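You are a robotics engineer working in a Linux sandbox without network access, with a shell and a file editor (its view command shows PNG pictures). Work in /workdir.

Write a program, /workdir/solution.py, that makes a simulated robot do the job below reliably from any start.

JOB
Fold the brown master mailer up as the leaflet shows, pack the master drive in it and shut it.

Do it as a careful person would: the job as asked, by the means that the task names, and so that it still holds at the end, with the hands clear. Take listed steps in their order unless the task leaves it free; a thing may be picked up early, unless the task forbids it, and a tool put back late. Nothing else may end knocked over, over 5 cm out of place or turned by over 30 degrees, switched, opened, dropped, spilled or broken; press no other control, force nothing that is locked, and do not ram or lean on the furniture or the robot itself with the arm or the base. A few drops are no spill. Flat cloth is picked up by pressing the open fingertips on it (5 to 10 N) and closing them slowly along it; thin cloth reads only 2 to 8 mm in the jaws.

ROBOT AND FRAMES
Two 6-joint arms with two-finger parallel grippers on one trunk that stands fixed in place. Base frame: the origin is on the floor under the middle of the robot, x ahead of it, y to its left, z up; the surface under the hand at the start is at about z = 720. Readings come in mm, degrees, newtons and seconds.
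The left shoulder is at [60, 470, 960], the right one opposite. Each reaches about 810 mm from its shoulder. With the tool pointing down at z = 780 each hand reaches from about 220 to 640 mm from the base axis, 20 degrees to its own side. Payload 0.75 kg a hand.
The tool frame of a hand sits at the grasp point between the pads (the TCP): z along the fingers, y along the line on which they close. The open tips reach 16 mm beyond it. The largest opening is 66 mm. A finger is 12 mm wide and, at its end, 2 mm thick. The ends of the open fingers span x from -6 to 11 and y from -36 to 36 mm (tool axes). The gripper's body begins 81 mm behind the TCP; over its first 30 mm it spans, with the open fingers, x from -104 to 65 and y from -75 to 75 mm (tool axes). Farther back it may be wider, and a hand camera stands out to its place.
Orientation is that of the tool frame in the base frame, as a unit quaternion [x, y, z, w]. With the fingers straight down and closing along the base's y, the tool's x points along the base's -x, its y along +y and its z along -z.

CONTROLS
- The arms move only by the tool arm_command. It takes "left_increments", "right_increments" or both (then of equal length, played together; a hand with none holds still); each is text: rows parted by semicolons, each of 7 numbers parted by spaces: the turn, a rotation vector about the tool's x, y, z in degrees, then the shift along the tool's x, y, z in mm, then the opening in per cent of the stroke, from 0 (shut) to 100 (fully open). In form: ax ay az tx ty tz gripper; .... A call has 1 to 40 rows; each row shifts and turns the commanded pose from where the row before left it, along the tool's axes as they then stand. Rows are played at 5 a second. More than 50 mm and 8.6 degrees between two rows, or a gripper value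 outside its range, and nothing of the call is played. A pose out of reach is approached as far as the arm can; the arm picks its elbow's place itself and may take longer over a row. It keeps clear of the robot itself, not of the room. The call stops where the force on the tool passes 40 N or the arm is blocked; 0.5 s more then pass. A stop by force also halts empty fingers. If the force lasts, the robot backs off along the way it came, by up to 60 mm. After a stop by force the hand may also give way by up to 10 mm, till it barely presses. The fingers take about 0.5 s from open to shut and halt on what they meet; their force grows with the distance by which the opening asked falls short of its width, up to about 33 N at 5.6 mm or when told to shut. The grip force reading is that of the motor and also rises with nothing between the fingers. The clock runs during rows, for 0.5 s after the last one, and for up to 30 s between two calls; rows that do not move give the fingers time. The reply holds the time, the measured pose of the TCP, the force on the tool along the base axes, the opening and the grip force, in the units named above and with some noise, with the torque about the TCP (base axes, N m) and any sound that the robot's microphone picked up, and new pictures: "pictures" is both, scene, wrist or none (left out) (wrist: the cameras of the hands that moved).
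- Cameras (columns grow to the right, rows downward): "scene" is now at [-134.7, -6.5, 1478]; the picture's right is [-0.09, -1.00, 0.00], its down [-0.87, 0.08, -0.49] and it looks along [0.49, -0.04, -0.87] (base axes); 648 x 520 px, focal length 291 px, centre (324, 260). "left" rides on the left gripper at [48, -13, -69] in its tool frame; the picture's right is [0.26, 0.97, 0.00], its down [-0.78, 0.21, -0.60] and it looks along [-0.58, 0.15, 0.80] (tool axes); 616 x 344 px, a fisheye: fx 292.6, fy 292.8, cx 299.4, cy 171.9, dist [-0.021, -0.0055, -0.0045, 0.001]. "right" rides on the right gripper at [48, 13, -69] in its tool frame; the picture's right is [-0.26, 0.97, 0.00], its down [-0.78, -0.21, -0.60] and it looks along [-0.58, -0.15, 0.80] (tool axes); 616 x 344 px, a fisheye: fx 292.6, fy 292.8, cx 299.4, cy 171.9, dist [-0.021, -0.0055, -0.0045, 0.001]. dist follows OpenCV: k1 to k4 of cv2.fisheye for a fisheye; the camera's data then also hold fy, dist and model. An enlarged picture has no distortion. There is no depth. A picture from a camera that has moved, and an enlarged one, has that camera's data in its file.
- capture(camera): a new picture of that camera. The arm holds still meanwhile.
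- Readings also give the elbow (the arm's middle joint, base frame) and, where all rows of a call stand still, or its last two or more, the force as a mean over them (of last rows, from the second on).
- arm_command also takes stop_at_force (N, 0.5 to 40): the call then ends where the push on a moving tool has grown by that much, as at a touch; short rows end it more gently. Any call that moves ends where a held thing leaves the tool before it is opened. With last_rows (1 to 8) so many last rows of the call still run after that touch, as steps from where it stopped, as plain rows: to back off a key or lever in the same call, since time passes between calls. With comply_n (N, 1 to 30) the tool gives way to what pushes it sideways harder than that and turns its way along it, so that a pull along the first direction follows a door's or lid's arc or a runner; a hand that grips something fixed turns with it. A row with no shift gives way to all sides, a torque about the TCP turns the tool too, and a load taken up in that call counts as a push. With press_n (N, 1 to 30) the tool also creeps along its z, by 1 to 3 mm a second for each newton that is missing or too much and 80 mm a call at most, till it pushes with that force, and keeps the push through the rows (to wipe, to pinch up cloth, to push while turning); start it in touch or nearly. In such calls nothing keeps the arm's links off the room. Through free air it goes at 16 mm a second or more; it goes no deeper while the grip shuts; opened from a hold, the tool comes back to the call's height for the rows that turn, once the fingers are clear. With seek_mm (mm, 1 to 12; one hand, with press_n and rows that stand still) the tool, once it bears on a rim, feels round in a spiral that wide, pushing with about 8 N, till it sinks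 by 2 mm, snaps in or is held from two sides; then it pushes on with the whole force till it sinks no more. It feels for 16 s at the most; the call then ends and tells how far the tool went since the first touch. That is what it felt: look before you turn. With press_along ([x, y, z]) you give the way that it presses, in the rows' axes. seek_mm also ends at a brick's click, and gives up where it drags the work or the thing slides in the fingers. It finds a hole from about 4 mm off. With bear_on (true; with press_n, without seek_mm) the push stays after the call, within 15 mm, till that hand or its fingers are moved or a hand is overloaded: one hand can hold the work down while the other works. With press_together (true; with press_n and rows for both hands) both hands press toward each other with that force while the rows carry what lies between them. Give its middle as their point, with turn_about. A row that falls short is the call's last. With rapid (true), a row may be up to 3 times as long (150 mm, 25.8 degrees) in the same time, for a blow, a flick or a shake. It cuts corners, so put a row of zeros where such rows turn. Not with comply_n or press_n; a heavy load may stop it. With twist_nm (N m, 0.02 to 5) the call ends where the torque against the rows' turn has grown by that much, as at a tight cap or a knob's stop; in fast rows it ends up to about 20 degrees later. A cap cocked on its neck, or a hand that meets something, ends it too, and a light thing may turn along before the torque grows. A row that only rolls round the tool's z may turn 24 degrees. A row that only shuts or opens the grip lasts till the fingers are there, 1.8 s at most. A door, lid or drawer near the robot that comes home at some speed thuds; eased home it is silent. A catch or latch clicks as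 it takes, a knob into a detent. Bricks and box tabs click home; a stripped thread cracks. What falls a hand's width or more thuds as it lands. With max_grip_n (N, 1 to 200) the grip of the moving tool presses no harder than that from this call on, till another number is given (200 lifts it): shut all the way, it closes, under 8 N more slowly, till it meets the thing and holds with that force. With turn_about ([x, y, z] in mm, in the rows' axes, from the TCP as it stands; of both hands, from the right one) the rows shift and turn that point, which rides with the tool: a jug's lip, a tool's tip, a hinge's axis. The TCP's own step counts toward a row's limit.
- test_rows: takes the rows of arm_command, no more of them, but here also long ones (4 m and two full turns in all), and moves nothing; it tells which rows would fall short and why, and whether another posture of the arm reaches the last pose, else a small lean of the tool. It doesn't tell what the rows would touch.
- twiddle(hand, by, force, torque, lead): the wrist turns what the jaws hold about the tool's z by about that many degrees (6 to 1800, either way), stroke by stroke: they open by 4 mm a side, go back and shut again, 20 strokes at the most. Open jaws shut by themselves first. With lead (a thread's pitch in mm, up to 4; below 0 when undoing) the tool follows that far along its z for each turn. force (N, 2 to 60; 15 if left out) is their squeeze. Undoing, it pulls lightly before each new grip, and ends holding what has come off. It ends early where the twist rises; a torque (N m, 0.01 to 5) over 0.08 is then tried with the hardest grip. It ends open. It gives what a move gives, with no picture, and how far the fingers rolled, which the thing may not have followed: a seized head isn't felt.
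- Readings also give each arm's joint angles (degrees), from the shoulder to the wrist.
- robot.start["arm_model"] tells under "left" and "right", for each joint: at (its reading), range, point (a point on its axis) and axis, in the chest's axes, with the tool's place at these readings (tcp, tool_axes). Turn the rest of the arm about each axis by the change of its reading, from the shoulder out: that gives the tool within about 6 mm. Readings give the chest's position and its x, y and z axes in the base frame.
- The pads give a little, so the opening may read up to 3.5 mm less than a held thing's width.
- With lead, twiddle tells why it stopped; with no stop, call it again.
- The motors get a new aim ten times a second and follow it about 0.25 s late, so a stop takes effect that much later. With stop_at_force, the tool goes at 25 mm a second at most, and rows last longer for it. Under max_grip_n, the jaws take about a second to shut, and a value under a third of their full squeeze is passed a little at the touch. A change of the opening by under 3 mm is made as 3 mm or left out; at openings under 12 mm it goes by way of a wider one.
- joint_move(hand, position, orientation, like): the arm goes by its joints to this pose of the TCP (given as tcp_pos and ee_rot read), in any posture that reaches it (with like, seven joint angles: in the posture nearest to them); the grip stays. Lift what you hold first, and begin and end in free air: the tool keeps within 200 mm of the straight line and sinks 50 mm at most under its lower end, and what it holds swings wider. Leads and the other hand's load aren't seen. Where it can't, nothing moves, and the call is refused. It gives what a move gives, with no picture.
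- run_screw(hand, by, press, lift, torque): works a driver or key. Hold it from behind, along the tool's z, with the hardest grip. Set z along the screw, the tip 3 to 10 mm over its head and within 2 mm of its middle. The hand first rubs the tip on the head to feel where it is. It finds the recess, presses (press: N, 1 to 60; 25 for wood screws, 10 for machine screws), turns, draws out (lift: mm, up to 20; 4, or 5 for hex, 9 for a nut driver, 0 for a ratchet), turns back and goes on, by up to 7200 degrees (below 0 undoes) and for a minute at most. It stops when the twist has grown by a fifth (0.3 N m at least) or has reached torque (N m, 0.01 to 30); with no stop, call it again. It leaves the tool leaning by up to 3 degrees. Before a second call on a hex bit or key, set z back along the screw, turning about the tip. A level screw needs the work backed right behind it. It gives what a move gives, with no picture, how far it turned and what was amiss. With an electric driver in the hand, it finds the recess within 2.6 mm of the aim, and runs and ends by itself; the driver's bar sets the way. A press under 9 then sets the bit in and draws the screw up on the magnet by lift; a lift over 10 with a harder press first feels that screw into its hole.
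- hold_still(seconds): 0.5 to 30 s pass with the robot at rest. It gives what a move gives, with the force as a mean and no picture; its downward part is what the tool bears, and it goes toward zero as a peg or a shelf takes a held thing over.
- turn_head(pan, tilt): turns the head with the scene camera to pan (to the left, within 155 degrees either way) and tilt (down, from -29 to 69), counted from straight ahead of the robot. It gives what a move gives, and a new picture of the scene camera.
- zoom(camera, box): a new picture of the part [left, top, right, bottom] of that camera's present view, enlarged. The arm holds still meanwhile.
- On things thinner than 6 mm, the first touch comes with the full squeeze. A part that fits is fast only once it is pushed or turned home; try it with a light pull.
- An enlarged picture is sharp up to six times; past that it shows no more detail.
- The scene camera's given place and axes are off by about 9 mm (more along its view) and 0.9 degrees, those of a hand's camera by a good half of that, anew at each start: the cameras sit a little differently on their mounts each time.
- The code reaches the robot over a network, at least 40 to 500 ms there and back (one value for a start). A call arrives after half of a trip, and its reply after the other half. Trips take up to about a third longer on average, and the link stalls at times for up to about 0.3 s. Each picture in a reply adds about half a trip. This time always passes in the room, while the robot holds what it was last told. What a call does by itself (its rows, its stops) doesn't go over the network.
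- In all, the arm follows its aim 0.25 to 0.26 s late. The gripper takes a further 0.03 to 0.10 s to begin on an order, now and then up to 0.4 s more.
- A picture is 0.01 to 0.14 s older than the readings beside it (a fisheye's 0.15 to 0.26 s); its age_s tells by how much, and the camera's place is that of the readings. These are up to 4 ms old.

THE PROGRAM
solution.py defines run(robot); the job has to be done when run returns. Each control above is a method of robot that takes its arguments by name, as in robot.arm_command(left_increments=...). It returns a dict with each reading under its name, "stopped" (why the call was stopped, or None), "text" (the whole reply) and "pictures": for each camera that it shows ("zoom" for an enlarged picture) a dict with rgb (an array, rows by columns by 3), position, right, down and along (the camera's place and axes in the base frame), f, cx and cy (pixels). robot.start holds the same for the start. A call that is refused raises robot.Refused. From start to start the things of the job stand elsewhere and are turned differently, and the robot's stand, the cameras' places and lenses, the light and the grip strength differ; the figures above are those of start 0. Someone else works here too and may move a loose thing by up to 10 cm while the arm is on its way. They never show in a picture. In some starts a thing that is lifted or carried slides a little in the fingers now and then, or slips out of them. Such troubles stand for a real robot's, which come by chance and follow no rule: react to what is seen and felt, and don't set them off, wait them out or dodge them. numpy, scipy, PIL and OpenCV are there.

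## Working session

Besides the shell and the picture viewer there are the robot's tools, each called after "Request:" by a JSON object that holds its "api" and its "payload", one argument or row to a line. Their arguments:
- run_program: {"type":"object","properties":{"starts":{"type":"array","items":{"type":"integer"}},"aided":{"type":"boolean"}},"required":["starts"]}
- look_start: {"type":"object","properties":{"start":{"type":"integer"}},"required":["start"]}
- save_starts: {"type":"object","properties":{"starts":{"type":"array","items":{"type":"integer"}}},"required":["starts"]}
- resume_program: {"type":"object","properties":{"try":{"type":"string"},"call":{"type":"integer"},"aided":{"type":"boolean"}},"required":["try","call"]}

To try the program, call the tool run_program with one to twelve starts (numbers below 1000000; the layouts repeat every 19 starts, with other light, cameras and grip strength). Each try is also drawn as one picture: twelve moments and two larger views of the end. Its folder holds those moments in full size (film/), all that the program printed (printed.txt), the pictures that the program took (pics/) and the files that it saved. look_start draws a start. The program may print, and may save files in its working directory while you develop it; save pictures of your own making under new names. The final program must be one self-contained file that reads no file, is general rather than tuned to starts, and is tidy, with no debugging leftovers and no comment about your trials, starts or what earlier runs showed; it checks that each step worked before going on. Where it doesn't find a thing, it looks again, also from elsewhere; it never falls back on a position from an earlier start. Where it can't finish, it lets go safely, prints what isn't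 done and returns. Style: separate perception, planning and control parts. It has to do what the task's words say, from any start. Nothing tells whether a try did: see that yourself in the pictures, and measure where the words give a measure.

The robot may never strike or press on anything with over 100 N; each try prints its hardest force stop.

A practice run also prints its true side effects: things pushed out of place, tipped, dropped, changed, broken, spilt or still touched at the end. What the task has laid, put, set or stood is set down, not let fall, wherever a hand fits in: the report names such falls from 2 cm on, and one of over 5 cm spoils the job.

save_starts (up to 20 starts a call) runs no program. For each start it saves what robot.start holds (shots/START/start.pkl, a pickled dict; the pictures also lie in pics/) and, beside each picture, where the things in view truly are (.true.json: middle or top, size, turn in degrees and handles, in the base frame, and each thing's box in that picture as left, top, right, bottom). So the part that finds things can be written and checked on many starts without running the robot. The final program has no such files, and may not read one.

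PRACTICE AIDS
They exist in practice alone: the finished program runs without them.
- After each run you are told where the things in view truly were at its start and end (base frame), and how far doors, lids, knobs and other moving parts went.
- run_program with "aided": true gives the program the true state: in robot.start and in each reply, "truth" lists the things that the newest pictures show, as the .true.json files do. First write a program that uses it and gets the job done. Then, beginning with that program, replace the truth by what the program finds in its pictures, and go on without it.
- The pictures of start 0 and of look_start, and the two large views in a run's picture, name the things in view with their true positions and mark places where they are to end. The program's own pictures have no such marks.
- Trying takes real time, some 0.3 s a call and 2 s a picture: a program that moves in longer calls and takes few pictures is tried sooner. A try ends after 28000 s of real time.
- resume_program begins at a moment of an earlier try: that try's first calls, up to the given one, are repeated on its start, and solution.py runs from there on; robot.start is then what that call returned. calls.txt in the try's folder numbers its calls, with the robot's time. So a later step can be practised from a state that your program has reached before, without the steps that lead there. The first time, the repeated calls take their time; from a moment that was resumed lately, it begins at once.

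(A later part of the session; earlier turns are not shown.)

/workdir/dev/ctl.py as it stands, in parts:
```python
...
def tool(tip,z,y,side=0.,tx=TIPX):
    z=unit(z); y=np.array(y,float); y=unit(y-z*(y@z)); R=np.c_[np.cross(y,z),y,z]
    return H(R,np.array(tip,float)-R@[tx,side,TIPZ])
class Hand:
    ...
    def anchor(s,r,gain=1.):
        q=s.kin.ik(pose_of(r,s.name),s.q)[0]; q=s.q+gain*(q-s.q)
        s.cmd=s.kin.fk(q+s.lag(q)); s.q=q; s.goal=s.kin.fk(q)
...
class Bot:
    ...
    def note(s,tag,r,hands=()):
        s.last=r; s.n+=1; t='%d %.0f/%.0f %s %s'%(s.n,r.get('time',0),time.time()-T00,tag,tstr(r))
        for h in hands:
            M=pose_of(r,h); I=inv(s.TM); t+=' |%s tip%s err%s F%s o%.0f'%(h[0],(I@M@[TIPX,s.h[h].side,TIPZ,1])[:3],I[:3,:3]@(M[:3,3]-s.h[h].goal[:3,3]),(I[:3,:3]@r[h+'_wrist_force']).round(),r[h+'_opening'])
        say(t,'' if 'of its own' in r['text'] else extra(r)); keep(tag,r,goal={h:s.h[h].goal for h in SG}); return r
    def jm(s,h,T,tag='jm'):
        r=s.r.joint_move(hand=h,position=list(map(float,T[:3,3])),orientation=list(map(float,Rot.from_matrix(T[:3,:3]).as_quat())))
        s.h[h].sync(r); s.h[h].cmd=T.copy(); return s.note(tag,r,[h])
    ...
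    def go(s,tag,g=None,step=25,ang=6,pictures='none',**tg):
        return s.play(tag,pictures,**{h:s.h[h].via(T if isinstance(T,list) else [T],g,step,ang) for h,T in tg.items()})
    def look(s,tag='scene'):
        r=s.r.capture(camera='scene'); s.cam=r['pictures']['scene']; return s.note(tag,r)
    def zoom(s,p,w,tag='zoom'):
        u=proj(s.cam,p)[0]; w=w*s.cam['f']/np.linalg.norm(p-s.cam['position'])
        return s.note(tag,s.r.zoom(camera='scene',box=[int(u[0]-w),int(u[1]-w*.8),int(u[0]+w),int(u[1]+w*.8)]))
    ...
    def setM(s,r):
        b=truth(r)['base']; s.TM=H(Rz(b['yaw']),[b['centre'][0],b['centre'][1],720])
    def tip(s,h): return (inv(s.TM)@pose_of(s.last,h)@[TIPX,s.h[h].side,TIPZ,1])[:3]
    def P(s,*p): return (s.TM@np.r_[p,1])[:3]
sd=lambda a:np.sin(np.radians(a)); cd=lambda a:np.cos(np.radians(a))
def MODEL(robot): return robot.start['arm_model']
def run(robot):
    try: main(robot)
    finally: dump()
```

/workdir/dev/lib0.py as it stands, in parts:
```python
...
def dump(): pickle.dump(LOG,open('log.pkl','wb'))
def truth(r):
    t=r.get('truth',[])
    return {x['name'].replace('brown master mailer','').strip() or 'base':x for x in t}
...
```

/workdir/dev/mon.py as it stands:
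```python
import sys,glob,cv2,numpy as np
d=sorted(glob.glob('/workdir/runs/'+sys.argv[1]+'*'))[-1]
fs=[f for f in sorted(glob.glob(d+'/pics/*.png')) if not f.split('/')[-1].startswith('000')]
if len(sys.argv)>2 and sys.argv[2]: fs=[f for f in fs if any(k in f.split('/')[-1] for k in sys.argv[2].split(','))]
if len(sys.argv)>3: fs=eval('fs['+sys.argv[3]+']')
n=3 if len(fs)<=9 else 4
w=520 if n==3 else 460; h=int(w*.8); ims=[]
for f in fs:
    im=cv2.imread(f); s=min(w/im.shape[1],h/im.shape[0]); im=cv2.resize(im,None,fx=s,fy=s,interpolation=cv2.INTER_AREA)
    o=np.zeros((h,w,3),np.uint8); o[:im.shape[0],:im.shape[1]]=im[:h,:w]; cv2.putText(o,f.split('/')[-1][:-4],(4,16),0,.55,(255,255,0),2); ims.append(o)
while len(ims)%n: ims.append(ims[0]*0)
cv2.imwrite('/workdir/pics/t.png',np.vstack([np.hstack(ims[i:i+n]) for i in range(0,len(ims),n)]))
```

View /workdir/pics/lay.png

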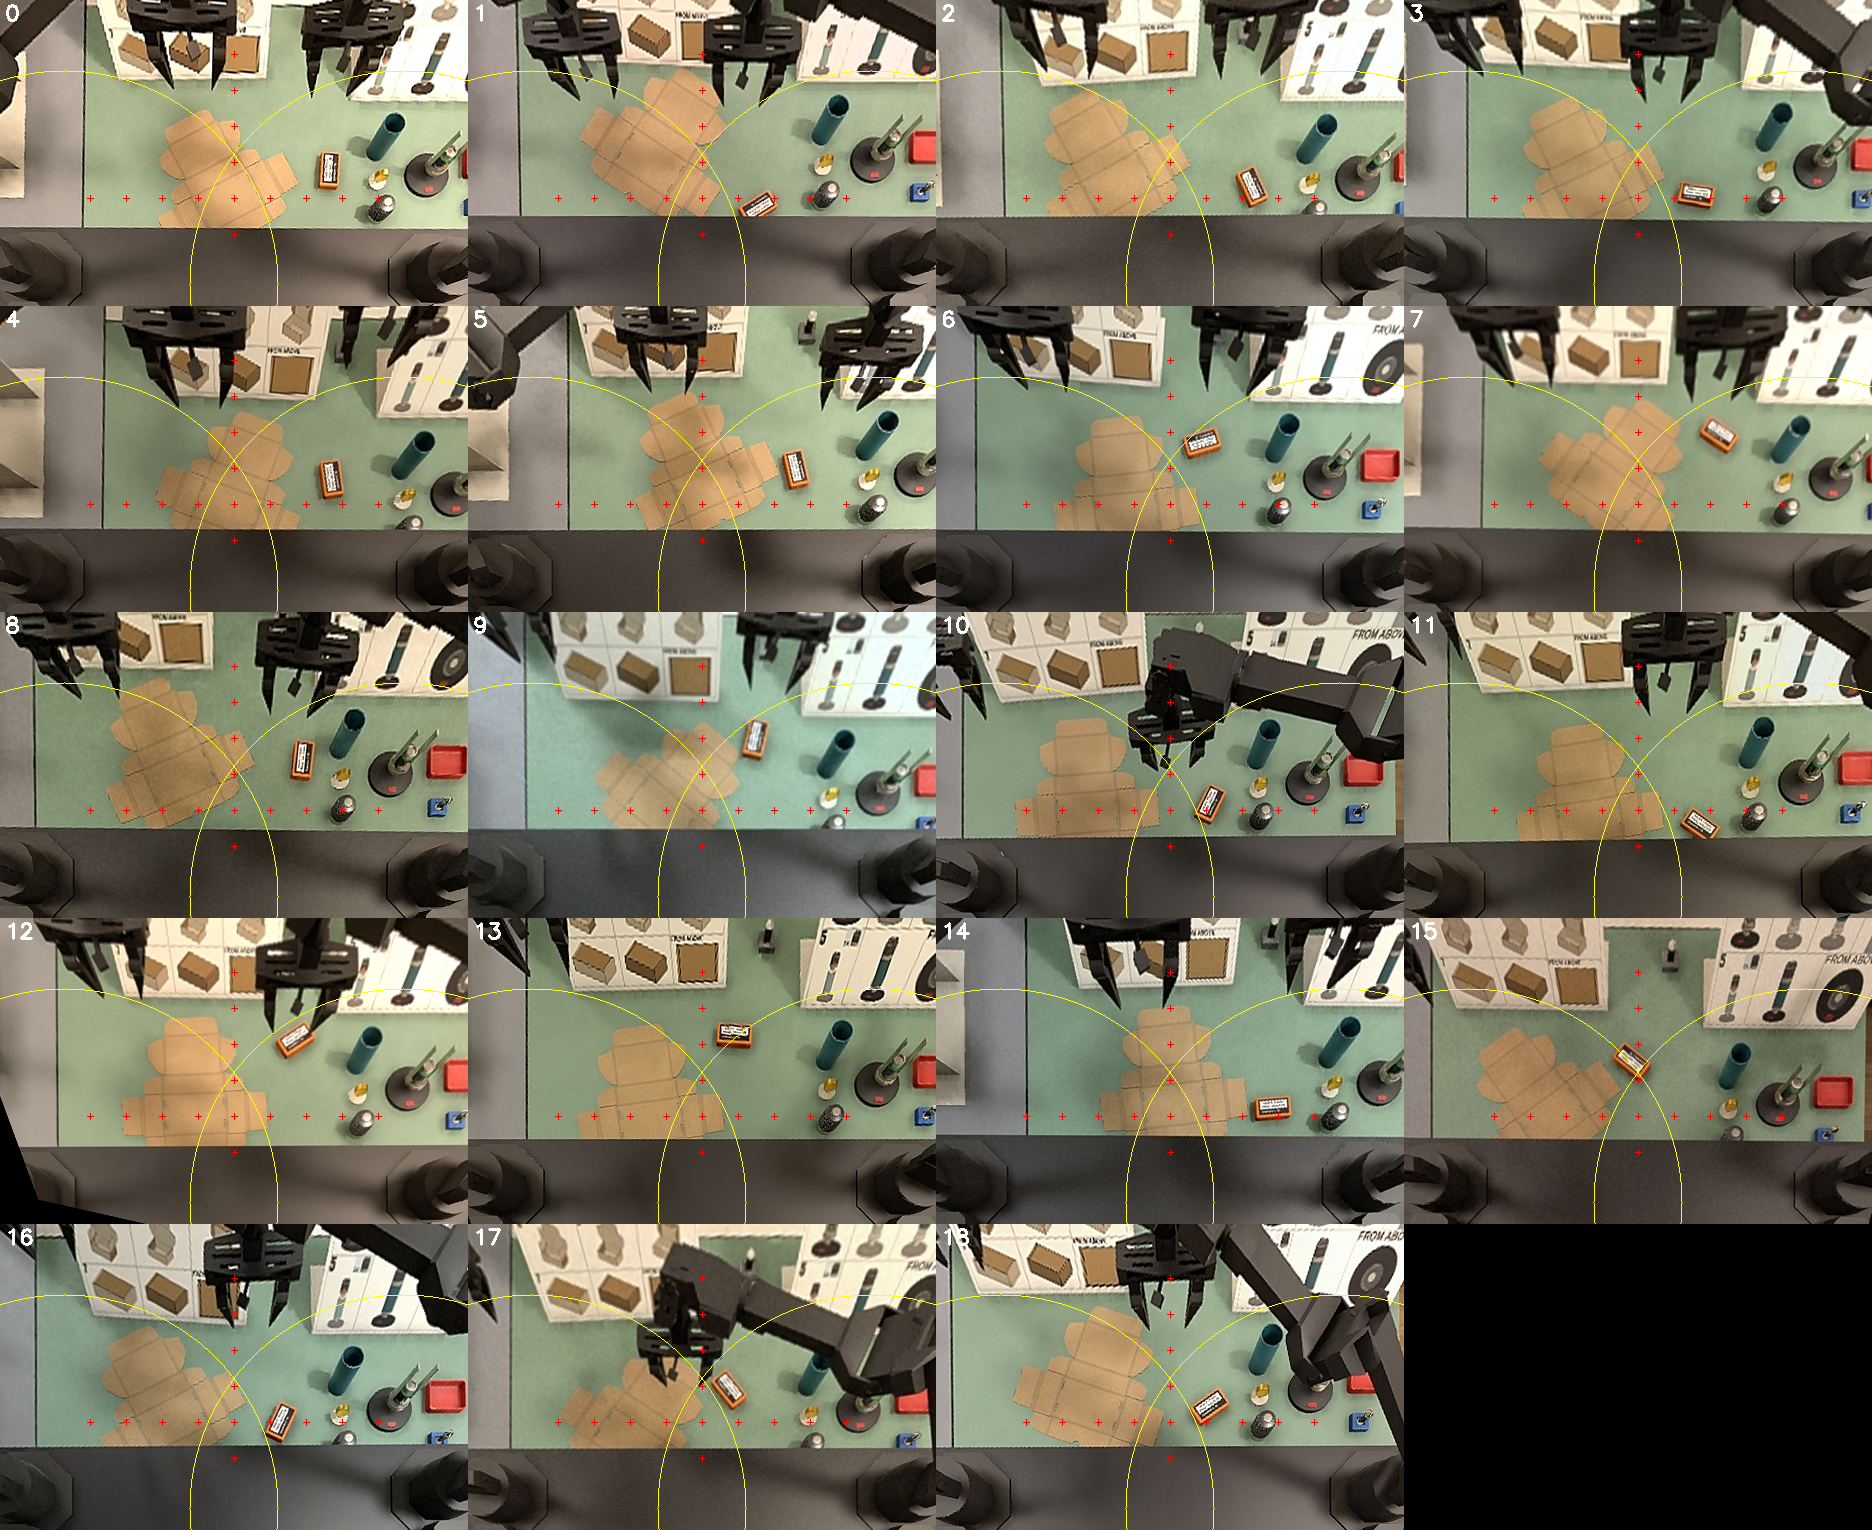

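```bash
cd /workdir && cat > dev/e7.py <<'E'
def main(robot):
    B=Bot(robot); B.setM(robot.start); B.cam=robot.start['pictures']['scene']
    M=lambda T:B.TM@T
    hold=lambda u,v,z:M(tool([u,v,z],[-sd(25),0,-cd(25)],[-1,0,0]))
    V=76
    sc=lambda u,z,th=20:M(tool([u,V,z],[sd(th),0,-cd(th)],[-1,0,0],side=B.L.side))
    B.L.side=34; B.L.grip=100
    B.jm('right',hold(70,V,130)); B.jm('left',sc(-143,90,20))
    B.go('hover',right=hold(70,V,20),g=0)
    B.go('press',right=hold(70,V,-6),step=8)
    B.look(); B.setM(B.last)
    B.go('hover',left=sc(-143,15)); B.L.anchor(B.last)
    B.go('touch',left=sc(-143,-1),step=5); z0=B.tip('left')[2]
    B.go('slide',left=[sc(-141,z0-1),sc(-129,z0-1)],step=3)
    B.go('arc',left=[sc(-85-44*cd(a),z0+50*sd(a)) for a in (5,10,15,20)],step=3)
    B.go('arc',left=[sc(-85-44*cd(a),z0+50*sd(a)) for a in (25,30)],step=3)
    B.zoom(B.P(-100,V,20),120)
    for u,z in ((-112,24),(-98,24),(-82,24),(-62,22),(-52,9)):
        B.go('fold %d'%u,left=[sc(min(u,-62),24),sc(u,z)],step=8)
        B.go('back',left=[sc(min(u,-75),24),sc(-120,24),sc(-140,14)],step=12)
        B.go('low',left=[sc(-136,z0+2),sc(-122,12)],step=8)
    B.go('away',left=[sc(-150,20),sc(-160,70)])
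    B.note('still',robot.hold_still(seconds=10))
    B.zoom(B.P(-100,V,20),120)
    # side wall
    B.go('up',right=[hold(70,V,30),hold(30,0,20)])
    B.go('press',right=hold(30,0,-6),step=8)
    B.look(); B.setM(B.last); V=0
    B.go('hover',left=[sc(-204,70),sc(-204,15)]); B.L.anchor(B.last)
    B.go('touch',left=sc(-204,-1),step=5); z0=B.tip('left')[2]
    B.go('slide',left=[sc(-202,z0-1),sc(-190,z0-1)],step=3)
    for u,z in ((-188,12),(-183,22),(-175,32),(-165,40),(-150,45),(-130,48),(-110,48),(-95,45)):
        B.go('lift',left=sc(u,z),step=4)
    B.zoom(B.P(-100,V,40),140)
    B.go('back',left=[sc(-190,45)],step=10)
    B.note('still',robot.hold_still(seconds=3))
    B.zoom(B.P(-100,V,40),140)
E
cat dev/lib0.py dev/kin.py dev/ctl.py dev/e7.py > solution.py
```

```text
(no output)
```

Request:
{"api": "run_program", "payload": {
  "starts": [14],
  "aided": true
}}

```text
start 14: the program ran to its end; ended at 97 s after 47 calls; force stops 0; side effects: master box is still touched; picture: runs/009_start14/film.png
truly, at the start (base frame, mm): brown master mailer middle [320.0, -19.0, 721.0], turned -83.0 degrees; master drive middle [306.0, -287.0, 730.0], turned -85.0 degrees; brown master mailer inside top [324.0, -19.0, 723.0], turned -83.0 degrees; brown master mailer right inner wall middle [340.0, -192.0, 721.0], turned to 0.0 degrees (shut 90.0, open 0.0); brown master mailer right wall top middle [337.0, -163.0, 721.0], turned to 0.0 degrees (shut 90.0, open 0.0); brown master mailer right outer wall middle [333.0, -133.0, 721.0], turned to -0.0 degrees (shut 90.0, open 0.0); brown master mailer right front ear middle [252.0, -137.0, 721.0], turned to -0.0 degrees (shut 90.0, open 0.0); microphone grille middle [270.0, -445.0, 753.0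], turned -90.0 degrees; brown master mailer left outer wall middle [307.0, 95.0, 721.0], turned to -0.0 degrees (shut 90.0, open 0.0); brown master mailer right back ear middle [414.0, -118.0, 721.0], turned to 0.0 degrees (shut 90.0, open 0.0); brown master mailer left front ear middle [226.0, 80.0, 721.0], turned to -0.0 degrees (shut 90.0, open 0.0); brown master mailer front wall middle [238.0, -29.0, 721.0], turned to 0.0 degrees (shut 90.0, open 0.0); microphone sleeve middle [450.0, -445.0, 768.0], turned -90.0 degrees; brown master mailer left wall top middle [303.0, 125.0, 721.0], turned to 0.0 degrees (shut 90.0, open 0.0); microphone capsule middle [360.0, -445.0, 745.0], turned -90.0 degrees; brown master mailer left inner wall middle [300.0, 154.0, 721.0], turned to 0.0 degrees (shut 90.0, open 0.0)
truly, at the end (base frame, mm): brown master mailer middle [330.0, -13.0, 721.0], turned -84.0 degrees; master drive middle [306.0, -287.0, 730.0], turned -85.0 degrees; brown master mailer inside top [334.0, -12.0, 723.0], turned -84.0 degrees; brown master mailer left inner wall middle [313.0, 151.0, 742.0], turned to 51.8 degrees (shut 90.0, open 0.0); brown master mailer left wall top middle [315.0, 131.0, 722.0], turned to 0.1 degrees (shut 90.0, open 0.0); brown master mailer right outer wall middle [343.0, -127.0, 722.0], turned to 0.1 degrees (shut 90.0, open 0.0); brown master mailer left outer wall middle [318.0, 102.0, 721.0], turned to 0.0 degrees (shut 90.0, open 0.0); brown master mailer back wall middle [413.0, -4.0, 722.0], turned to 0.0 degrees (shut 90.0, open 0.0); brown master mailer front wall middle [248.0, -21.0, 722.0], turned to 0.1 degrees (shut 90.0, open 0.0); brown master mailer right back ear middle [423.0, -113.0, 722.0], turned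 to 0.2 degrees (shut 90.0, open 0.0); brown master mailer right wall top middle [346.0, -157.0, 722.0], turned to -0.0 degrees (shut 90.0, open 0.0); brown master mailer right front ear middle [261.0, -130.0, 722.0], turned to 0.1 degrees (shut 90.0, open 0.0); brown master mailer left front ear middle [237.0, 88.0, 722.0], turned to 0.2 degrees (shut 90.0, open 0.0); brown master mailer left back ear middle [400.0, 105.0, 722.0], turned to 0.4 degrees (shut 90.0, open 0.0); brown master mailer right inner wall middle [349.0, -186.0, 722.0], turned to -0.0 degrees (shut 90.0, open 0.0); brown master mailer lid middle [494.0, 5.0, 722.0], turned to -0.0 degrees (shut 90.0, open 0.0)
truly, parts that move: brown master mailer right inner wall turns from 90 (shut) to 0 (open) degrees: 0 at the start, 0 to 0 on the way, -0 at the end; brown master mailer right wall top turns from 90 (shut) to 0 (open) degrees: 0 at the start, 0 to 0 on the way, -0 at the end; brown master mailer right outer wall turns from 90 (shut) to 0 (open) degrees: -0 at the start, -0 to 0.2 on the way, 0.1 at the end; brown master mailer right front ear turns from 90 (shut) to 0 (open) degrees: -0 at the start, -0 to 0.1 on the way, 0.1 at the end; brown master mailer left outer wall turns from 90 (shut) to 0 (open) degrees: -0 at the start, -0.1 to 2.1 on the way, 0 at the end; brown master mailer right back ear turns from 90 (shut) to 0 (open) degrees: 0 at the start, 0 to 0.2 on the way, 0.2 at the end; brown master mailer left front ear turns from 90 (shut) to 0 (open) degrees: -0 at the start, -0 to 0.2 on the way, 0.2 at the end; brown master mailer front wall turns from 90 (shut) to 0 (open) degrees: 0 at the start, 0 to 0.1 on the way, 0.1 at the end
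```

```bash
cd /workdir && cut -c1-200 runs/009*/out.txt; python3 dev/mon.py 009 zoom
```

```text
1 2/2 jm [320, -19, 721] y-83 t0 |r tip[ 74.4  71.2 123.3] err[0. 0. 0.] F[ 1. -3.  1.] o66 
2 4/5 jm [320, -19, 721] y-83 t0 |l tip[-147.8   72.2   75.6] err[0. 0. 0.] F[ 2.  3. -2.] o66 
3 6/8 hover [320, -19, 721] y-83 t0 |r tip[69.  77.3 20.2] err[-0.9  1.3  0.2] F[ 2. -3.  1.] o0 
4 8/11 press [323, -15, 722] y-83 t0 |r tip[65.3 80.1  3.2] err[-4.5  3.9  9.1] F[ 4. -5. 14.] o0 
5 0/13 scene [323, -15, 722] y-83 t0 
6 10/16 hover [323, -15, 722] y-83 t0 |l tip[-144.2   76.8   11.8] err[-1.2  0.8 -3.2] F[-0. -0.  2.] o66 
7 11/21 touch [323, -15, 722] y-83 t0 |l tip[-141.8   77.     0.9] err[1.2 0.9 1.9] F[-2. -0.  2.] o66 
8 14/25 slide [323, -15, 722] y-83 t0 |l tip[-135.5   79.9    1.5] err[-6.2  3.9  1.2] F[-9. -3.  4.] o66 
9 16/31 arc [323, -14, 722] y-83 t0 |l tip[-125.    75.8   20.6] err[ 1.5 -0.4  2.4] F[ 1. -0. -3.] o66 
10 18/35 arc [324, -14, 722] y-83 t0 |l tip[-122.    74.8   30.2] err[ 1.3 -1.3  4.1] F[ 1.  1. -2.] o66 
11 0/37 zoom [324, -14, 722] y-83 t0 
12 20/42 fold -112 [324, -14, 722] y-83 t0 |l tip[-110.2   75.4   27.8] err[ 1.8 -0.7  3.7] F[-2. -1.  0.] o66 
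13 22/46 back [324, -14, 722] y-83 t0 |l tip[-139.9   73.2   15.8] err[ 0.3 -2.6  1.6] F[ 3.  2. -3.] o66 
14 23/50 low [324, -14, 722] y-83 t0 |l tip[-120.8   74.5   14.4] err[ 1.3 -1.5  2.3] F[-2. -2.  0.] o66 
15 25/54 fold -98 [324, -14, 722] y-83 t0 |l tip[-97.3  74.8  27.1] err[ 0.8 -1.3  3. ] F[-3. -2.  2.] o66 
16 27/59 back [324, -14, 722] y-83 t0 |l tip[-138.6   73.8   16.8] err[ 1.5 -2.2  2.7] F[ 3.  2. -2.] o66 
17 29/63 low [324, -14, 722] y-83 t0 |l tip[-120.5   74.9   15. ] err[ 1.5 -1.2  2.9] F[-3. -2.  1.] o66 
18 32/68 fold -82 [324, -14, 722] y-83 t0 |l tip[-81.1  76.1  26.8] err[0.9 0.  2.7] F[-3. -2.  1.] o66 
19 34/74 back [324, -14, 722] y-83 t0 |l tip[-140.8   73.9   17.6] err[-0.7 -1.8  3.5] F[ 3.  3. -2.] o66 
20 36/78 low [324, -14, 722] y-83 t0 |l tip[-123.4   74.1   13.6] err[-1.2 -1.9  1.4] F[-2. -2.  1.] o66 
21 38/84 fold -62 [324, -14, 722] y-83 t0 |l tip[-59.1  76.5  25.2] err[3.  0.4 3.2] F[-4. -2.  1.] o66 
22 41/91 back [324, -13, 722] y-83 t0 |l tip[-138.5   73.6   18.3] err[ 1.6 -2.4  4.1] F[ 3.  2. -3.] o66 
23 43/94 low [324, -13, 722] y-83 t0 |l tip[-122.8   73.1   14.5] err[-0.6 -3.1  2.3] F[-2. -2.  1.] o66 
24 46/99 fold -52 [324, -13, 722] y-83 t0 |l tip[-52.3  76.   12.3] err[-0.2 -0.3  3.2] F[-3. -3.  2.] o66 
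25 48/105 back [324, -13, 722] y-83 t0 |l tip[-140.3   73.1   15.5] err[-0.1 -2.8  1.3] F[ 2.  3. -2.] o66 
26 50/109 low [324, -13, 722] y-83 t0 |l tip[-120.3   74.9   14. ] err[ 1.9 -1.3  1.8] F[-3. -1.  1.] o66 
27 52/113 away [324, -13, 722] y-83 t0 |l tip[-157.9   73.1   73.9] err[ 2.2 -3.1  3.7] F[ 2.  2. -2.] o66 
28 63/135 still [324, -13, 722] y-83 t0 
29 0/137 zoom [324, -13, 722] y-83 t0 
30 66/141 up [324, -14, 722] y-83 t0 |r tip[28.7 -0.7 18.1] err[-1.3 -0.7 -1.9] F[-2.  4. -3.] o0 
31 68/144 press [326, -10, 721] y-83 t0 |r tip[25.2  2.2  3.1] err[-4.6  2.1  9. ] F[ 6. -4. 14.] o0 
32 0/146 scene [326, -10, 721] y-83 t0 
33 71/153 hover [326, -10, 721] y-83 t0 |l tip[-203.    -2.4   18.3] err[ 1.2 -2.5  3.1] F[-0. -0.  2.] o66 
34 72/156 touch [327, -9, 721] y-83 t0 |l tip[-204.4    1.5   -0.4] err[-0.5  1.4  0.6] F[-3. -3.  3.] o66 
35 74/161 slide [327, -9, 721] y-84 t0 |l tip[-199.     4.    -0.5] err[-8.9  4.9  0.6] F[-13.  -5.  15.] o66 
36 76/166 lift [327, -9, 721] y-84 t0 lo=2.1 lt=1.7 li=1.5 |l tip[-198.5    4.6    6.4] err[-10.1   4.9  -6.1] F[-8.  0. -2.] o66 
37 78/170 lift [327, -9, 721] y-84 t0 lt=8.4 li=8.5 |l tip[-197.     5.5   15. ] err[-13.4   6.1  -7.7] F[-10.  -1.  -2.] o66 
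38 79/174 lift [329, -12, 721] y-84 t0 lt=14 li=16 |l tip[-189.6    8.4   27.3] err[-14.1   8.9  -5.3] F[-12.  -0.   1.] o66 
39 81/176 lift [330, -13, 721] y-84 t0 lt=6.8 li=50 |l tip[-173.     9.2   42.9] err[-7.9  9.6  2.8] F[-9. -1.  8.] o66 
40 83/181 lift [330, -13, 721] y-84 t0 lt=0.8 li=85 |l tip[-150.     9.1   50.6] err[-0.4  9.1  6. ] F[-4. -0. 12.] o66 
41 85/185 lift [330, -13, 721] y-84 t0 lt=6.6 li=100 |l tip[-131.2    8.7   50.3] err[-1.3  8.6  2.4] F[-3.  1.  4.] o66 
42 87/190 lift [330, -13, 721] y-84 t0 li=52 |l tip[-111.1    0.8   47.2] err[-1.1  0.7 -0.9] F[-2. -1.  1.] o66 
43 89/194 lift [330, -13, 721] y-84 t0 li=52 |l tip[-95.4   2.4  43.8] err[-0.3  2.3 -1.3] F[-3. -1.  1.] o66 
44 0/196 zoom [330, -13, 721] y-84 t0 li=52 
45 92/202 back [330, -13, 721] y-84 t0 li=52 |l tip[-191.1    0.2   43.5] err[-1.1  0.3 -1.5] F[ 3.  2. -2.] o66 
46 96/209 still [330, -13, 721] y-84 t0 li=52 
47 0/211 zoom [330, -13, 721] y-84 t0 li=52 
```

```bash
cd /workdir && cut -c1-110 runs/009*/calls.txt | (head -8; echo ...; tail -4)
```

```text
1 1.6 s joint_move
2 3.9 s joint_move
3 5.8 s arm_command
4 7.5 s arm_command
5 7.9 s capture
6 9.7 s arm_command
7 11.4 s arm_command
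8 13.5 s arm_command
...
```

View /workdir/pics/t.png

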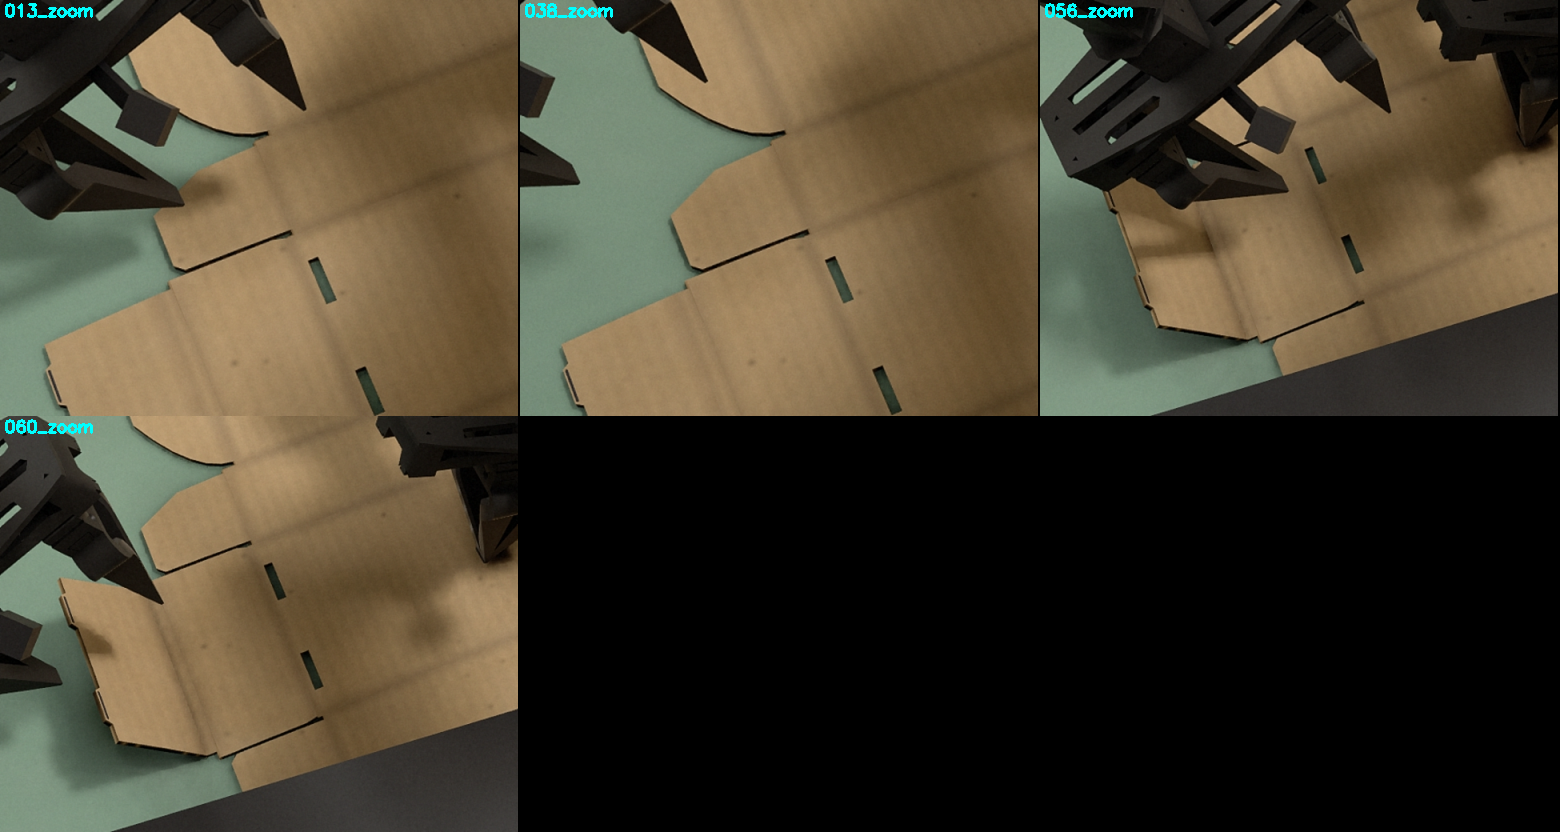

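```bash
cd /workdir && python3 - <<'E'
s=open('dev/ctl.py').read()
s=s[:s.index('def MODEL(robot)')]+'''def MODEL(robot): return robot.start['arm_model']
RESUME=None
class Rec:
    def __init__(s,robot):
        s._r=robot; s.Refused=robot.Refused; s._old=[]
        if RESUME:
            import glob
            s._old=pickle.load(open(glob.glob('/workdir/runs/'+RESUME[0]+'*/rec.pkl')[0],'rb'))[:RESUME[1]+1]
        s.start=s._old[0][2] if s._old else robot.start; s._log=[('start',{},s.start)]
    def __getattr__(s,name):
        def f(**kw):
            i=len(s._log)
            if i<len(s._old):
                assert s._old[i][0]==name,(i,name,s._old[i][0]); r=s._old[i][2]
            else:
                try: r=getattr(s._r,name)(**kw)
                except s.Refused as e: r=dict(refused=str(e))
            s._log.append((name,kw,r))
            if 'refused' in r: raise s.Refused(r['refused'])
            return r
        return f
def run(robot):
    R=Rec(robot)
    try: main(R)
    finally: pickle.dump(R._log,open('rec.pkl','wb'))
'''
open('dev/ctl.py','w').write(s)
E
cat > dev/e8.py <<'E'
def main(robot):
    B=Bot(robot); B.setM(robot.start); B.cam=robot.start['pictures']['scene']
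    M=lambda T:B.TM@T
    hold=lambda u,v,z:M(tool([u,v,z],[-sd(25),0,-cd(25)],[-1,0,0]))
    V=76
    sc=lambda u,z,th=20:M(tool([u,V,z],[sd(th),0,-cd(th)],[-1,0,0],side=B.L.side))
    B.L.side=34; B.L.grip=100
    B.jm('right',hold(70,V,130)); B.jm('left',sc(-143,90,20))
    B.go('hover',right=hold(70,V,20),g=0)
    B.go('press',right=hold(70,V,-6),step=8)
    B.look(); B.setM(B.last)
    B.go('hover',left=sc(-143,15)); B.L.anchor(B.last)
    B.go('touch',left=sc(-143,-3),step=5); z0=B.tip('left')[2]
    B.go('slide',left=[sc(-141,z0-1.5),sc(-128,z0-1.5)],step=3)
    B.go('arc',left=[sc(-85-42*cd(a),z0+50*sd(a)) for a in (5,10,15,20)],step=3)
    B.go('arc',left=[sc(-85-44*cd(a),z0+50*sd(a)) for a in (25,30)],step=3)
    if truth(B.last)['left back ear']['now']<10: return
    for u,z in ((-112,22),(-98,22),(-88,22),(-78,22),(-68,22),(-58,18),(-52,9),(-52,1)):
        B.go('fold %d'%u,left=[sc(min(u,-62),22),sc(u,z)],step=10)
        B.go('back',left=[sc(min(u,-75),22),sc(-115,22),sc(-130,10)],step=15)
    B.note('still',robot.hold_still(seconds=10))
    B.zoom(B.P(-100,V,20),120)
E
cat dev/lib0.py dev/kin.py dev/ctl.py dev/e8.py > solution.py
```

```text
(no output)
```

Request:
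{"api": "run_program", "payload": {
  "starts": [14],
  "aided": true
}}

```text
start 14: the program ran to its end; ended at 64 s after 28 calls; force stops 0; side effects: master box back is still touched; picture: runs/010_start14/film.png
truly, at the start (base frame, mm): brown master mailer middle [320.0, -19.0, 721.0], turned -83.0 degrees; master drive middle [306.0, -287.0, 730.0], turned -85.0 degrees; brown master mailer inside top [324.0, -19.0, 723.0], turned -83.0 degrees; brown master mailer right inner wall middle [340.0, -192.0, 721.0], turned to 0.0 degrees (shut 90.0, open 0.0); brown master mailer right wall top middle [337.0, -163.0, 721.0], turned to 0.0 degrees (shut 90.0, open 0.0); brown master mailer right outer wall middle [333.0, -133.0, 721.0], turned to -0.0 degrees (shut 90.0, open 0.0); brown master mailer right front ear middle [252.0, -137.0, 721.0], turned to -0.0 degrees (shut 90.0, open 0.0); microphone grille middle [270.0, -445.0, 753.0], turned -90.0 degrees; brown master mailer left outer wall middle [307.0, 95.0, 721.0], turned to -0.0 degrees (shut 90.0, open 0.0); brown master mailer right back ear middle [414.0, -118.0, 721.0], turned to 0.0 degrees (shut 90.0, open 0.0); brown master mailer left front ear middle [226.0, 80.0, 721.0], turned to -0.0 degrees (shut 90.0, open 0.0); brown master mailer front wall middle [238.0, -29.0, 721.0], turned to 0.0 degrees (shut 90.0, open 0.0); microphone sleeve middle [450.0, -445.0, 768.0], turned -90.0 degrees; brown master mailer left wall top middle [303.0, 125.0, 721.0], turned to 0.0 degrees (shut 90.0, open 0.0); microphone capsule middle [360.0, -445.0, 745.0], turned -90.0 degrees; brown master mailer left inner wall middle [300.0, 154.0, 721.0], turned to 0.0 degrees (shut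 90.0, open 0.0)
truly, at the end (base frame, mm): brown master mailer middle [331.0, -14.0, 722.0], turned -85.0 degrees; master drive middle [306.0, -287.0, 730.0], turned -85.0 degrees; brown master mailer inside top [335.0, -14.0, 723.0], turned -85.0 degrees; brown master mailer left back ear middle [403.0, 102.0, 725.0], turned to 8.8 degrees (shut 90.0, open 0.0); brown master mailer right back ear middle [422.0, -117.0, 722.0], turned to 0.1 degrees (shut 90.0, open 0.0); brown master mailer back wall middle [414.0, -7.0, 721.0], turned to 0.1 degrees (shut 90.0, open 0.0); brown master mailer left outer wall middle [321.0, 100.0, 722.0], turned to 0.1 degrees (shut 90.0, open 0.0); brown master mailer left wall top middle [319.0, 130.0, 722.0], turned to -0.0 degrees (shut 90.0, open 0.0); brown master mailer right lid wing middle [505.0, -96.0, 722.0], turned to 0.1 degrees (shut 90.0, open 0.0); brown master mailer right outer wall middle [341.0, -129.0, 722.0], turned to 0.0 degrees (shut 90.0, open 0.0); brown master mailer left inner wall middle [316.0, 159.0, 722.0], turned to -0.0 degrees (shut 90.0, open 0.0); brown master mailer left lid wing middle [488.0, 96.0, 722.0], turned to 0.2 degrees (shut 90.0, open 0.0); brown master mailer right wall top middle [344.0, -159.0, 722.0], turned to -0.0 degrees (shut 90.0, open 0.0); brown master mailer lid middle [495.0, 0.0, 722.0], turned to 0.0 degrees (shut 90.0, open 0.0); brown master mailer right inner wall middle [346.0, -188.0, 722.0], turned to -0.0 degrees (shut 90.0, open 0.0); brown master mailer left front ear middle [240.0, 88.0, 722.0], turned to -0.0 degrees (shut 90.0, open 0.0)
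truly, parts that move: brown master mailer right inner wall turns from 90 (shut) to 0 (open) degrees: 0 at the start, 0 to 0 on the way, -0 at the end; brown master mailer right wall top turns from 90 (shut) to 0 (open) degrees: 0 at the start, 0 to 0 on the way, -0 at the end; brown master mailer right outer wall turns from 90 (shut) to 0 (open) degrees: -0 at the start, -0 to -0 on the way, 0 at the end; brown master mailer right front ear turns from 90 (shut) to 0 (open) degrees: -0 at the start, -0 to -0 on the way, -0 at the end; brown master mailer left outer wall turns from 90 (shut) to 0 (open) degrees: -0 at the start, -0 to 0.2 on the way, 0.1 at the end; brown master mailer right back ear turns from 90 (shut) to 0 (open) degrees: 0 at the start, 0 to 0.1 on the way, 0.1 at the end; brown master mailer left front ear turns from 90 (shut) to 0 (open) degrees: -0 at the start, -0 to -0 on the way, -0 at the end; brown master mailer front wall turns from 90 (shut) to 0 (open) degrees: 0 at the start, 0 to 0 on the way, -0 at the end
```

```bash
cd /workdir && cut -c1-200 runs/010*/out.txt
```

```text
1 2/2 jm [320, -19, 721] y-83 t0 |r tip[ 75.   70.6 122.4] err[0. 0. 0.] F[ 1. -4.  1.] o66 
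2 4/5 jm [320, -19, 721] y-83 t0 |l tip[-147.7   71.7   75.2] err[0. 0. 0.] F[ 2.  3. -2.] o66 
3 6/7 hover [320, -19, 721] y-83 t0 |r tip[68.5 77.  20.2] err[-1.6  0.9  0.2] F[ 2. -2.  2.] o0 
4 8/11 press [323, -15, 722] y-83 t0 |r tip[65.  80.2  3.3] err[-4.8  4.   9.2] F[ 5. -5. 13.] o0 
5 0/13 scene [323, -15, 722] y-83 t0 
6 10/16 hover [323, -14, 722] y-83 t0 |l tip[-143.6   76.8   12.4] err[-0.6  0.8 -2.6] F[1. 1. 0.] o66 
7 11/19 touch [323, -14, 722] y-83 t0 |l tip[-144.4   75.1   -0.9] err[-1.2 -0.7  1.9] F[-6. -3.  8.] o66 
8 13/24 slide [324, -14, 722] y-84 t0 |l tip[-137.6   77.9   -0.9] err[-9.2  2.6  1. ] F[-14.  -7.  10.] o66 
9 16/31 arc [326, -13, 722] y-84 t0 lbe=18 |l tip[-135.1   82.    14.9] err[-10.1   6.5  -2. ] F[-6. -0. -1.] o66 
10 17/35 arc [327, -13, 722] y-85 t0 lbe=32 |l tip[-129.9   82.8   26.9] err[-6.5  7.1  2.4] F[-3.  1. -2.] o66 
11 19/39 fold -112 [331, -16, 722] y-85 t0 lbe=26 |l tip[-128.1   87.9   21.9] err[-15.6  12.4  -0.7] F[-15.  -3.   6.] o66 
12 21/43 back [331, -16, 722] y-85 t0 lbe=9.0 |l tip[-130.2   72.3   10. ] err[-0.  -3.4 -0.2] F[ 3.  2. -2.] o66 
13 23/46 fold -98 [331, -16, 722] y-85 t0 lbe=9.0 |l tip[-97.2  74.   23.8] err[ 0.9 -1.9  1.6] F[-4. -2.  1.] o66 
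14 24/50 back [331, -16, 722] y-85 t0 lbe=9.0 |l tip[-129.3   73.6   11.6] err[ 0.8 -2.3  1.5] F[ 2.  2. -3.] o66 
15 27/55 fold -88 [331, -16, 722] y-85 t0 lbe=9.0 |l tip[-87.4  75.   24.6] err[ 0.7 -0.9  2.5] F[-2. -2.  1.] o66 
16 28/58 back [331, -16, 722] y-85 t0 lbe=9.0 |l tip[-127.4   74.6   14.2] err[ 2.6 -1.2  4.1] F[ 2.  2. -2.] o66 
17 31/63 fold -78 [331, -15, 722] y-85 t0 lbe=9.0 |l tip[-76.8  75.8  23.9] err[ 1.3 -0.2  1.8] F[-4. -2.  2.] o66 
18 33/68 back [331, -15, 722] y-85 t0 lbe=9.1 |l tip[-131.3   73.8   11. ] err[-1.3 -2.1  0.9] F[ 3.  1. -2.] o66 
19 35/73 fold -68 [331, -15, 722] y-85 t0 lbe=9.1 |l tip[-68.4  74.2  24.8] err[-0.3 -1.7  2.6] F[-3. -3.  1.] o66 
20 38/77 back [331, -15, 722] y-85 t0 lbe=8.9 |l tip[-129.2   72.9    9.8] err[ 0.9 -3.1 -0.3] F[ 2.  3. -2.] o66 
21 40/82 fold -58 [331, -15, 722] y-85 t0 lbe=8.8 |l tip[-58.2  74.9  21.2] err[-0.1 -1.1  3.1] F[-3. -3.  0.] o66 
22 42/86 back [331, -15, 722] y-85 t0 lbe=8.8 |l tip[-129.3   73.4   13.9] err[ 0.8 -2.5  3.8] F[ 2.  1. -1.] o66 
23 45/91 fold -52 [331, -15, 722] y-85 t0 lbe=8.8 |l tip[-52.4  76.6  11.8] err[-0.3  0.6  2.7] F[-3. -2.  2.] o66 
24 47/97 back [331, -15, 722] y-85 t0 lbe=8.8 |l tip[-129.6   75.5   12.2] err[ 0.3 -0.5  2.2] F[ 3.  2. -1.] o66 
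25 50/102 fold -52 [331, -15, 722] y-85 t0 lbe=8.8 |l tip[-51.6  74.7   3. ] err[ 0.5 -1.1  1.8] F[-3. -2.  1.] o66 
26 53/108 back [331, -15, 722] y-85 t0 lbe=8.8 |l tip[-130.    75.8   13.4] err[ 0.1 -0.2  3.3] F[ 2.  1. -2.] o66 
27 64/128 still [331, -14, 722] y-85 t0 lbe=8.8 
28 0/130 zoom [331, -14, 722] y-85 t0 lbe=8.8 
```

```bash
cd /workdir && python3 - <<'E'
s=open('dev/e8.py').read()
s=s[:s.index("    if truth(B.last)['left back ear']")]+'''    B.go('arc',left=[sc(-85-47*cd(a),z0+50*sd(a)) for a in (35,40,45)],step=4)
    B.go('off',left=[sc(-142,36),sc(-145,6)],step=10)
    for a in (60,90,110,130,150,165,178):
        arc=lambda A:[sc(-85-35*cd(x)-2*sd(x),2+35*sd(x)-2*cd(x)) for x in A]
        B.go('fold %d'%a,left=arc(np.linspace(10,a,2+a//15)),step=12)
        B.go('back',left=arc(np.linspace(a,10,2+a//15)),step=15)
    B.note('still',robot.hold_still(seconds=20))
    B.go('fold',left=arc(np.linspace(10,178,13)),step=12)
    B.go('press',left=sc(-50,-1),step=3)
    B.note('still',robot.hold_still(seconds=6))
    B.go('back',left=arc(np.linspace(a,10,2+a//15)),step=15)
    B.note('still',robot.hold_still(seconds=5))
RESUME=('010',10)
'''
open('dev/e9.py','w').write(s)
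E
cat dev/lib0.py dev/kin.py dev/ctl.py dev/e9.py > solution.py
```

```text
(no output)
```

Request:
{"api": "resume_program", "payload": {
  "try": "010_start14",
  "call": 10,
  "aided": true
}}

```text
start 14: the program ran to its end; ended at 106 s after 22 calls; force stops 0; side effects: master box back is still touched; picture: runs/011_start14/film.png
truly, at the start (base frame, mm): brown master mailer middle [320.0, -19.0, 721.0], turned -83.0 degrees; master drive middle [306.0, -287.0, 730.0], turned -85.0 degrees; brown master mailer inside top [324.0, -19.0, 723.0], turned -83.0 degrees; brown master mailer right inner wall middle [340.0, -192.0, 721.0], turned to 0.0 degrees (shut 90.0, open 0.0); brown master mailer right wall top middle [337.0, -163.0, 721.0], turned to 0.0 degrees (shut 90.0, open 0.0); brown master mailer right outer wall middle [333.0, -133.0, 721.0], turned to -0.0 degrees (shut 90.0, open 0.0); brown master mailer right front ear middle [252.0, -137.0, 721.0], turned to -0.0 degrees (shut 90.0, open 0.0); microphone grille middle [270.0, -445.0, 753.0], turned -90.0 degrees; brown master mailer left outer wall middle [307.0, 95.0, 721.0], turned to -0.0 degrees (shut 90.0, open 0.0); brown master mailer right back ear middle [414.0, -118.0, 721.0], turned to 0.0 degrees (shut 90.0, open 0.0); brown master mailer left front ear middle [226.0, 80.0, 721.0], turned to -0.0 degrees (shut 90.0, open 0.0); brown master mailer front wall middle [238.0, -29.0, 721.0], turned to 0.0 degrees (shut 90.0, open 0.0); microphone sleeve middle [450.0, -445.0, 768.0], turned -90.0 degrees; brown master mailer left wall top middle [303.0, 125.0, 721.0], turned to 0.0 degrees (shut 90.0, open 0.0); microphone capsule middle [360.0,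 -445.0, 745.0], turned -90.0 degrees; brown master mailer left inner wall middle [300.0, 154.0, 721.0], turned to 0.0 degrees (shut 90.0, open 0.0)
truly, at the end (base frame, mm): brown master mailer middle [328.0, -12.0, 722.0], turned -85.0 degrees; master drive middle [306.0, -287.0, 730.0], turned -85.0 degrees; brown master mailer inside top [332.0, -11.0, 723.0], turned -85.0 degrees; brown master mailer left back ear middle [403.0, 75.0, 746.0], turned to 103.2 degrees (shut 90.0, open 0.0); brown master mailer right back ear middle [419.0, -114.0, 722.0], turned to 0.1 degrees (shut 90.0, open 0.0); brown master mailer back wall middle [411.0, -4.0, 721.0], turned to 0.0 degrees (shut 90.0, open 0.0); brown master mailer left outer wall middle [318.0, 103.0, 722.0], turned to 0.0 degrees (shut 90.0, open 0.0); brown master mailer right lid wing middle [502.0, -93.0, 722.0], turned to 0.1 degrees (shut 90.0, open 0.0); brown master mailer right outer wall middle [338.0, -126.0, 722.0], turned to 0.0 degrees (shut 90.0, open 0.0); brown master mailer left wall top middle [316.0, 133.0, 722.0], turned to -0.0 degrees (shut 90.0, open 0.0); brown master mailer left lid wing middle [485.0, 99.0, 722.0], turned to 0.2 degrees (shut 90.0, open 0.0); brown master mailer right wall top middle [341.0, -156.0, 722.0], turned to -0.0 degrees (shut 90.0, open 0.0); brown master mailer left inner wall middle [313.0, 162.0, 722.0], turned to -0.0 degrees (shut 90.0, open 0.0); brown master mailer lid middle [492.0, 3.0, 721.0], turned to 0.0 degrees (shut 90.0, open 0.0); brown master mailer right inner wall middle [344.0, -185.0, 722.0], turned to -0.0 degrees (shut 90.0, open 0.0); brown master mailer left front ear middle [238.0, 91.0, 722.0], turned to -0.0 degrees (shut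 90.0, open 0.0)
truly, parts that move: brown master mailer right inner wall turns from 90 (shut) to 0 (open) degrees: 0 at the start, 0 to 0 on the way, -0 at the end; brown master mailer right wall top turns from 90 (shut) to 0 (open) degrees: 0 at the start, 0 to 0 on the way, -0 at the end; brown master mailer right outer wall turns from 90 (shut) to 0 (open) degrees: -0 at the start, -0 to -0 on the way, 0 at the end; brown master mailer right front ear turns from 90 (shut) to 0 (open) degrees: -0 at the start, -0 to -0 on the way, -0 at the end; brown master mailer left outer wall turns from 90 (shut) to 0 (open) degrees: -0 at the start, -0 to 0.2 on the way, 0 at the end; brown master mailer right back ear turns from 90 (shut) to 0 (open) degrees: 0 at the start, 0 to 0.1 on the way, 0.1 at the end; brown master mailer left front ear turns from 90 (shut) to 0 (open) degrees: -0 at the start, -0 to -0 on the way, -0 at the end; brown master mailer front wall turns from 90 (shut) to 0 (open) degrees: 0 at the start, 0 to 0 on the way, -0 at the end
```

```bash
cd /workdir && ls runs; cut -c1-200 runs/011*/out.txt | tail -n +10
```

```text
002_start0
003_start8
004_start12
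004_start5
005_start12
005_start3
005_start6
006_start14
007_start14
008_start14
009_start14
010_start14
011_start14
10 17/31 arc [327, -13, 722] y-85 t0 lbe=32 |l tip[-129.9   82.8   26.9] err[-6.5  7.1  2.4] F[-3.  1. -2.] o66 
11 19/35 arc [327, -13, 722] y-85 t0 lbe=12 |l tip[-118.2   74.8   37.9] err[ 0.2 -1.2  3.2] F[ 0.  0. -2.] o66 
12 22/40 off [327, -13, 722] y-85 t0 lbe=12 |l tip[-144.7   71.6    7.4] err[ 0.3 -4.4  1.4] F[ 0. -0.  2.] o66 
13 24/46 fold 60 [327, -13, 722] y-85 t0 lbe=63 |l tip[-105.1   75.5   30.4] err[-0.6 -0.4 -1.2] F[-1.  0. -2.] o66 
14 26/50 back [327, -13, 722] y-85 t0 lbe=33 |l tip[-120.1   74.     7.2] err[-0.2 -1.6  0.9] F[0. 1. 1.] o66 
15 29/55 fold 90 [328, -12, 722] y-85 t0 lbe=89 |l tip[-88.7  75.1  38.8] err[-1.6 -0.6  1.6] F[-3. -2.  0.] o66 
16 31/60 back [328, -12, 722] y-85 t0 lbe=44 |l tip[-118.8   74.2    8.5] err[ 1.1 -1.7  2.3] F[0. 1. 1.] o66 
17 34/66 fold 110 [328, -12, 722] y-85 t0 lbe=108 |l tip[-76.4  76.5  36.8] err[-1.3  0.7  1. ] F[-4. -3.  1.] o66 
18 37/73 back [328, -12, 722] y-85 t0 lbe=54 |l tip[-120.6   71.8    7.5] err[-0.7 -4.   1.3] F[1. 0. 1.] o66 
19 40/82 fold 130 [328, -12, 722] y-85 t0 lbe=126 |l tip[-65.5  75.8  31.5] err[-1.4 -0.3  1.3] F[-3. -3.  2.] o66 
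20 42/88 back [328, -12, 722] y-85 t0 lbe=65 |l tip[-118.5   74.2    7.8] err[ 1.4 -1.6  1.6] F[0. 0. 1.] o66 
21 46/97 fold 150 [328, -12, 722] y-85 t0 lbe=145 |l tip[-54.7  75.4  23.4] err[ 1.1 -0.6  2.1] F[-4. -3.  2.] o66 
22 49/106 back [328, -12, 722] y-85 t0 lbe=76 |l tip[-120.   74.    7.] err[-0.2 -1.8  0.8] F[1. 1. 1.] o66 
23 53/114 fold 165 [328, -12, 722] y-85 t0 lbe=158 |l tip[-50.3  76.2  16. ] err[1.5 0.2 2.9] F[-2. -0.  2.] o66 
24 56/123 back [328, -12, 722] y-85 t0 lbe=84 |l tip[-118.5   72.1    8.3] err[ 1.4 -3.8  2.1] F[0. 0. 2.] o66 
25 60/134 fold 178 [328, -12, 722] y-85 t0 lbe=170 |l tip[-47.6  75.1   8.4] err[ 2.4 -0.8  3.2] F[-3. -2.  1.] o66 
26 63/143 back [328, -12, 722] y-85 t0 lbe=92 |l tip[-118.2   72.8    8. ] err[ 1.6 -3.2  1.8] F[-1. -1.  0.] o66 
27 84/181 still [328, -12, 722] y-85 t0 lbe=92 
28 88/190 fold [328, -11, 722] y-85 t0 lbe=169 |l tip[-49.3  75.4   8.5] err[ 0.8 -0.5  3.3] F[-3. -1.  2.] o66 
29 89/193 press [328, -11, 722] y-85 t0 lbe=172 |l tip[-48.3  75.5   6.5] err[ 1.7 -0.5  7.5] F[-9. -5. 10.] o66 
30 96/209 still [328, -12, 722] y-85 t0 lbe=172 
31 100/221 back [328, -12, 722] y-85 t0 lbe=103 |l tip[-120.    73.5    8.5] err[-0.1 -2.3  2.3] F[ 0. -0.  1.] o66 
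32 105/235 still [328, -12, 722] y-85 t0 lbe=103 
```

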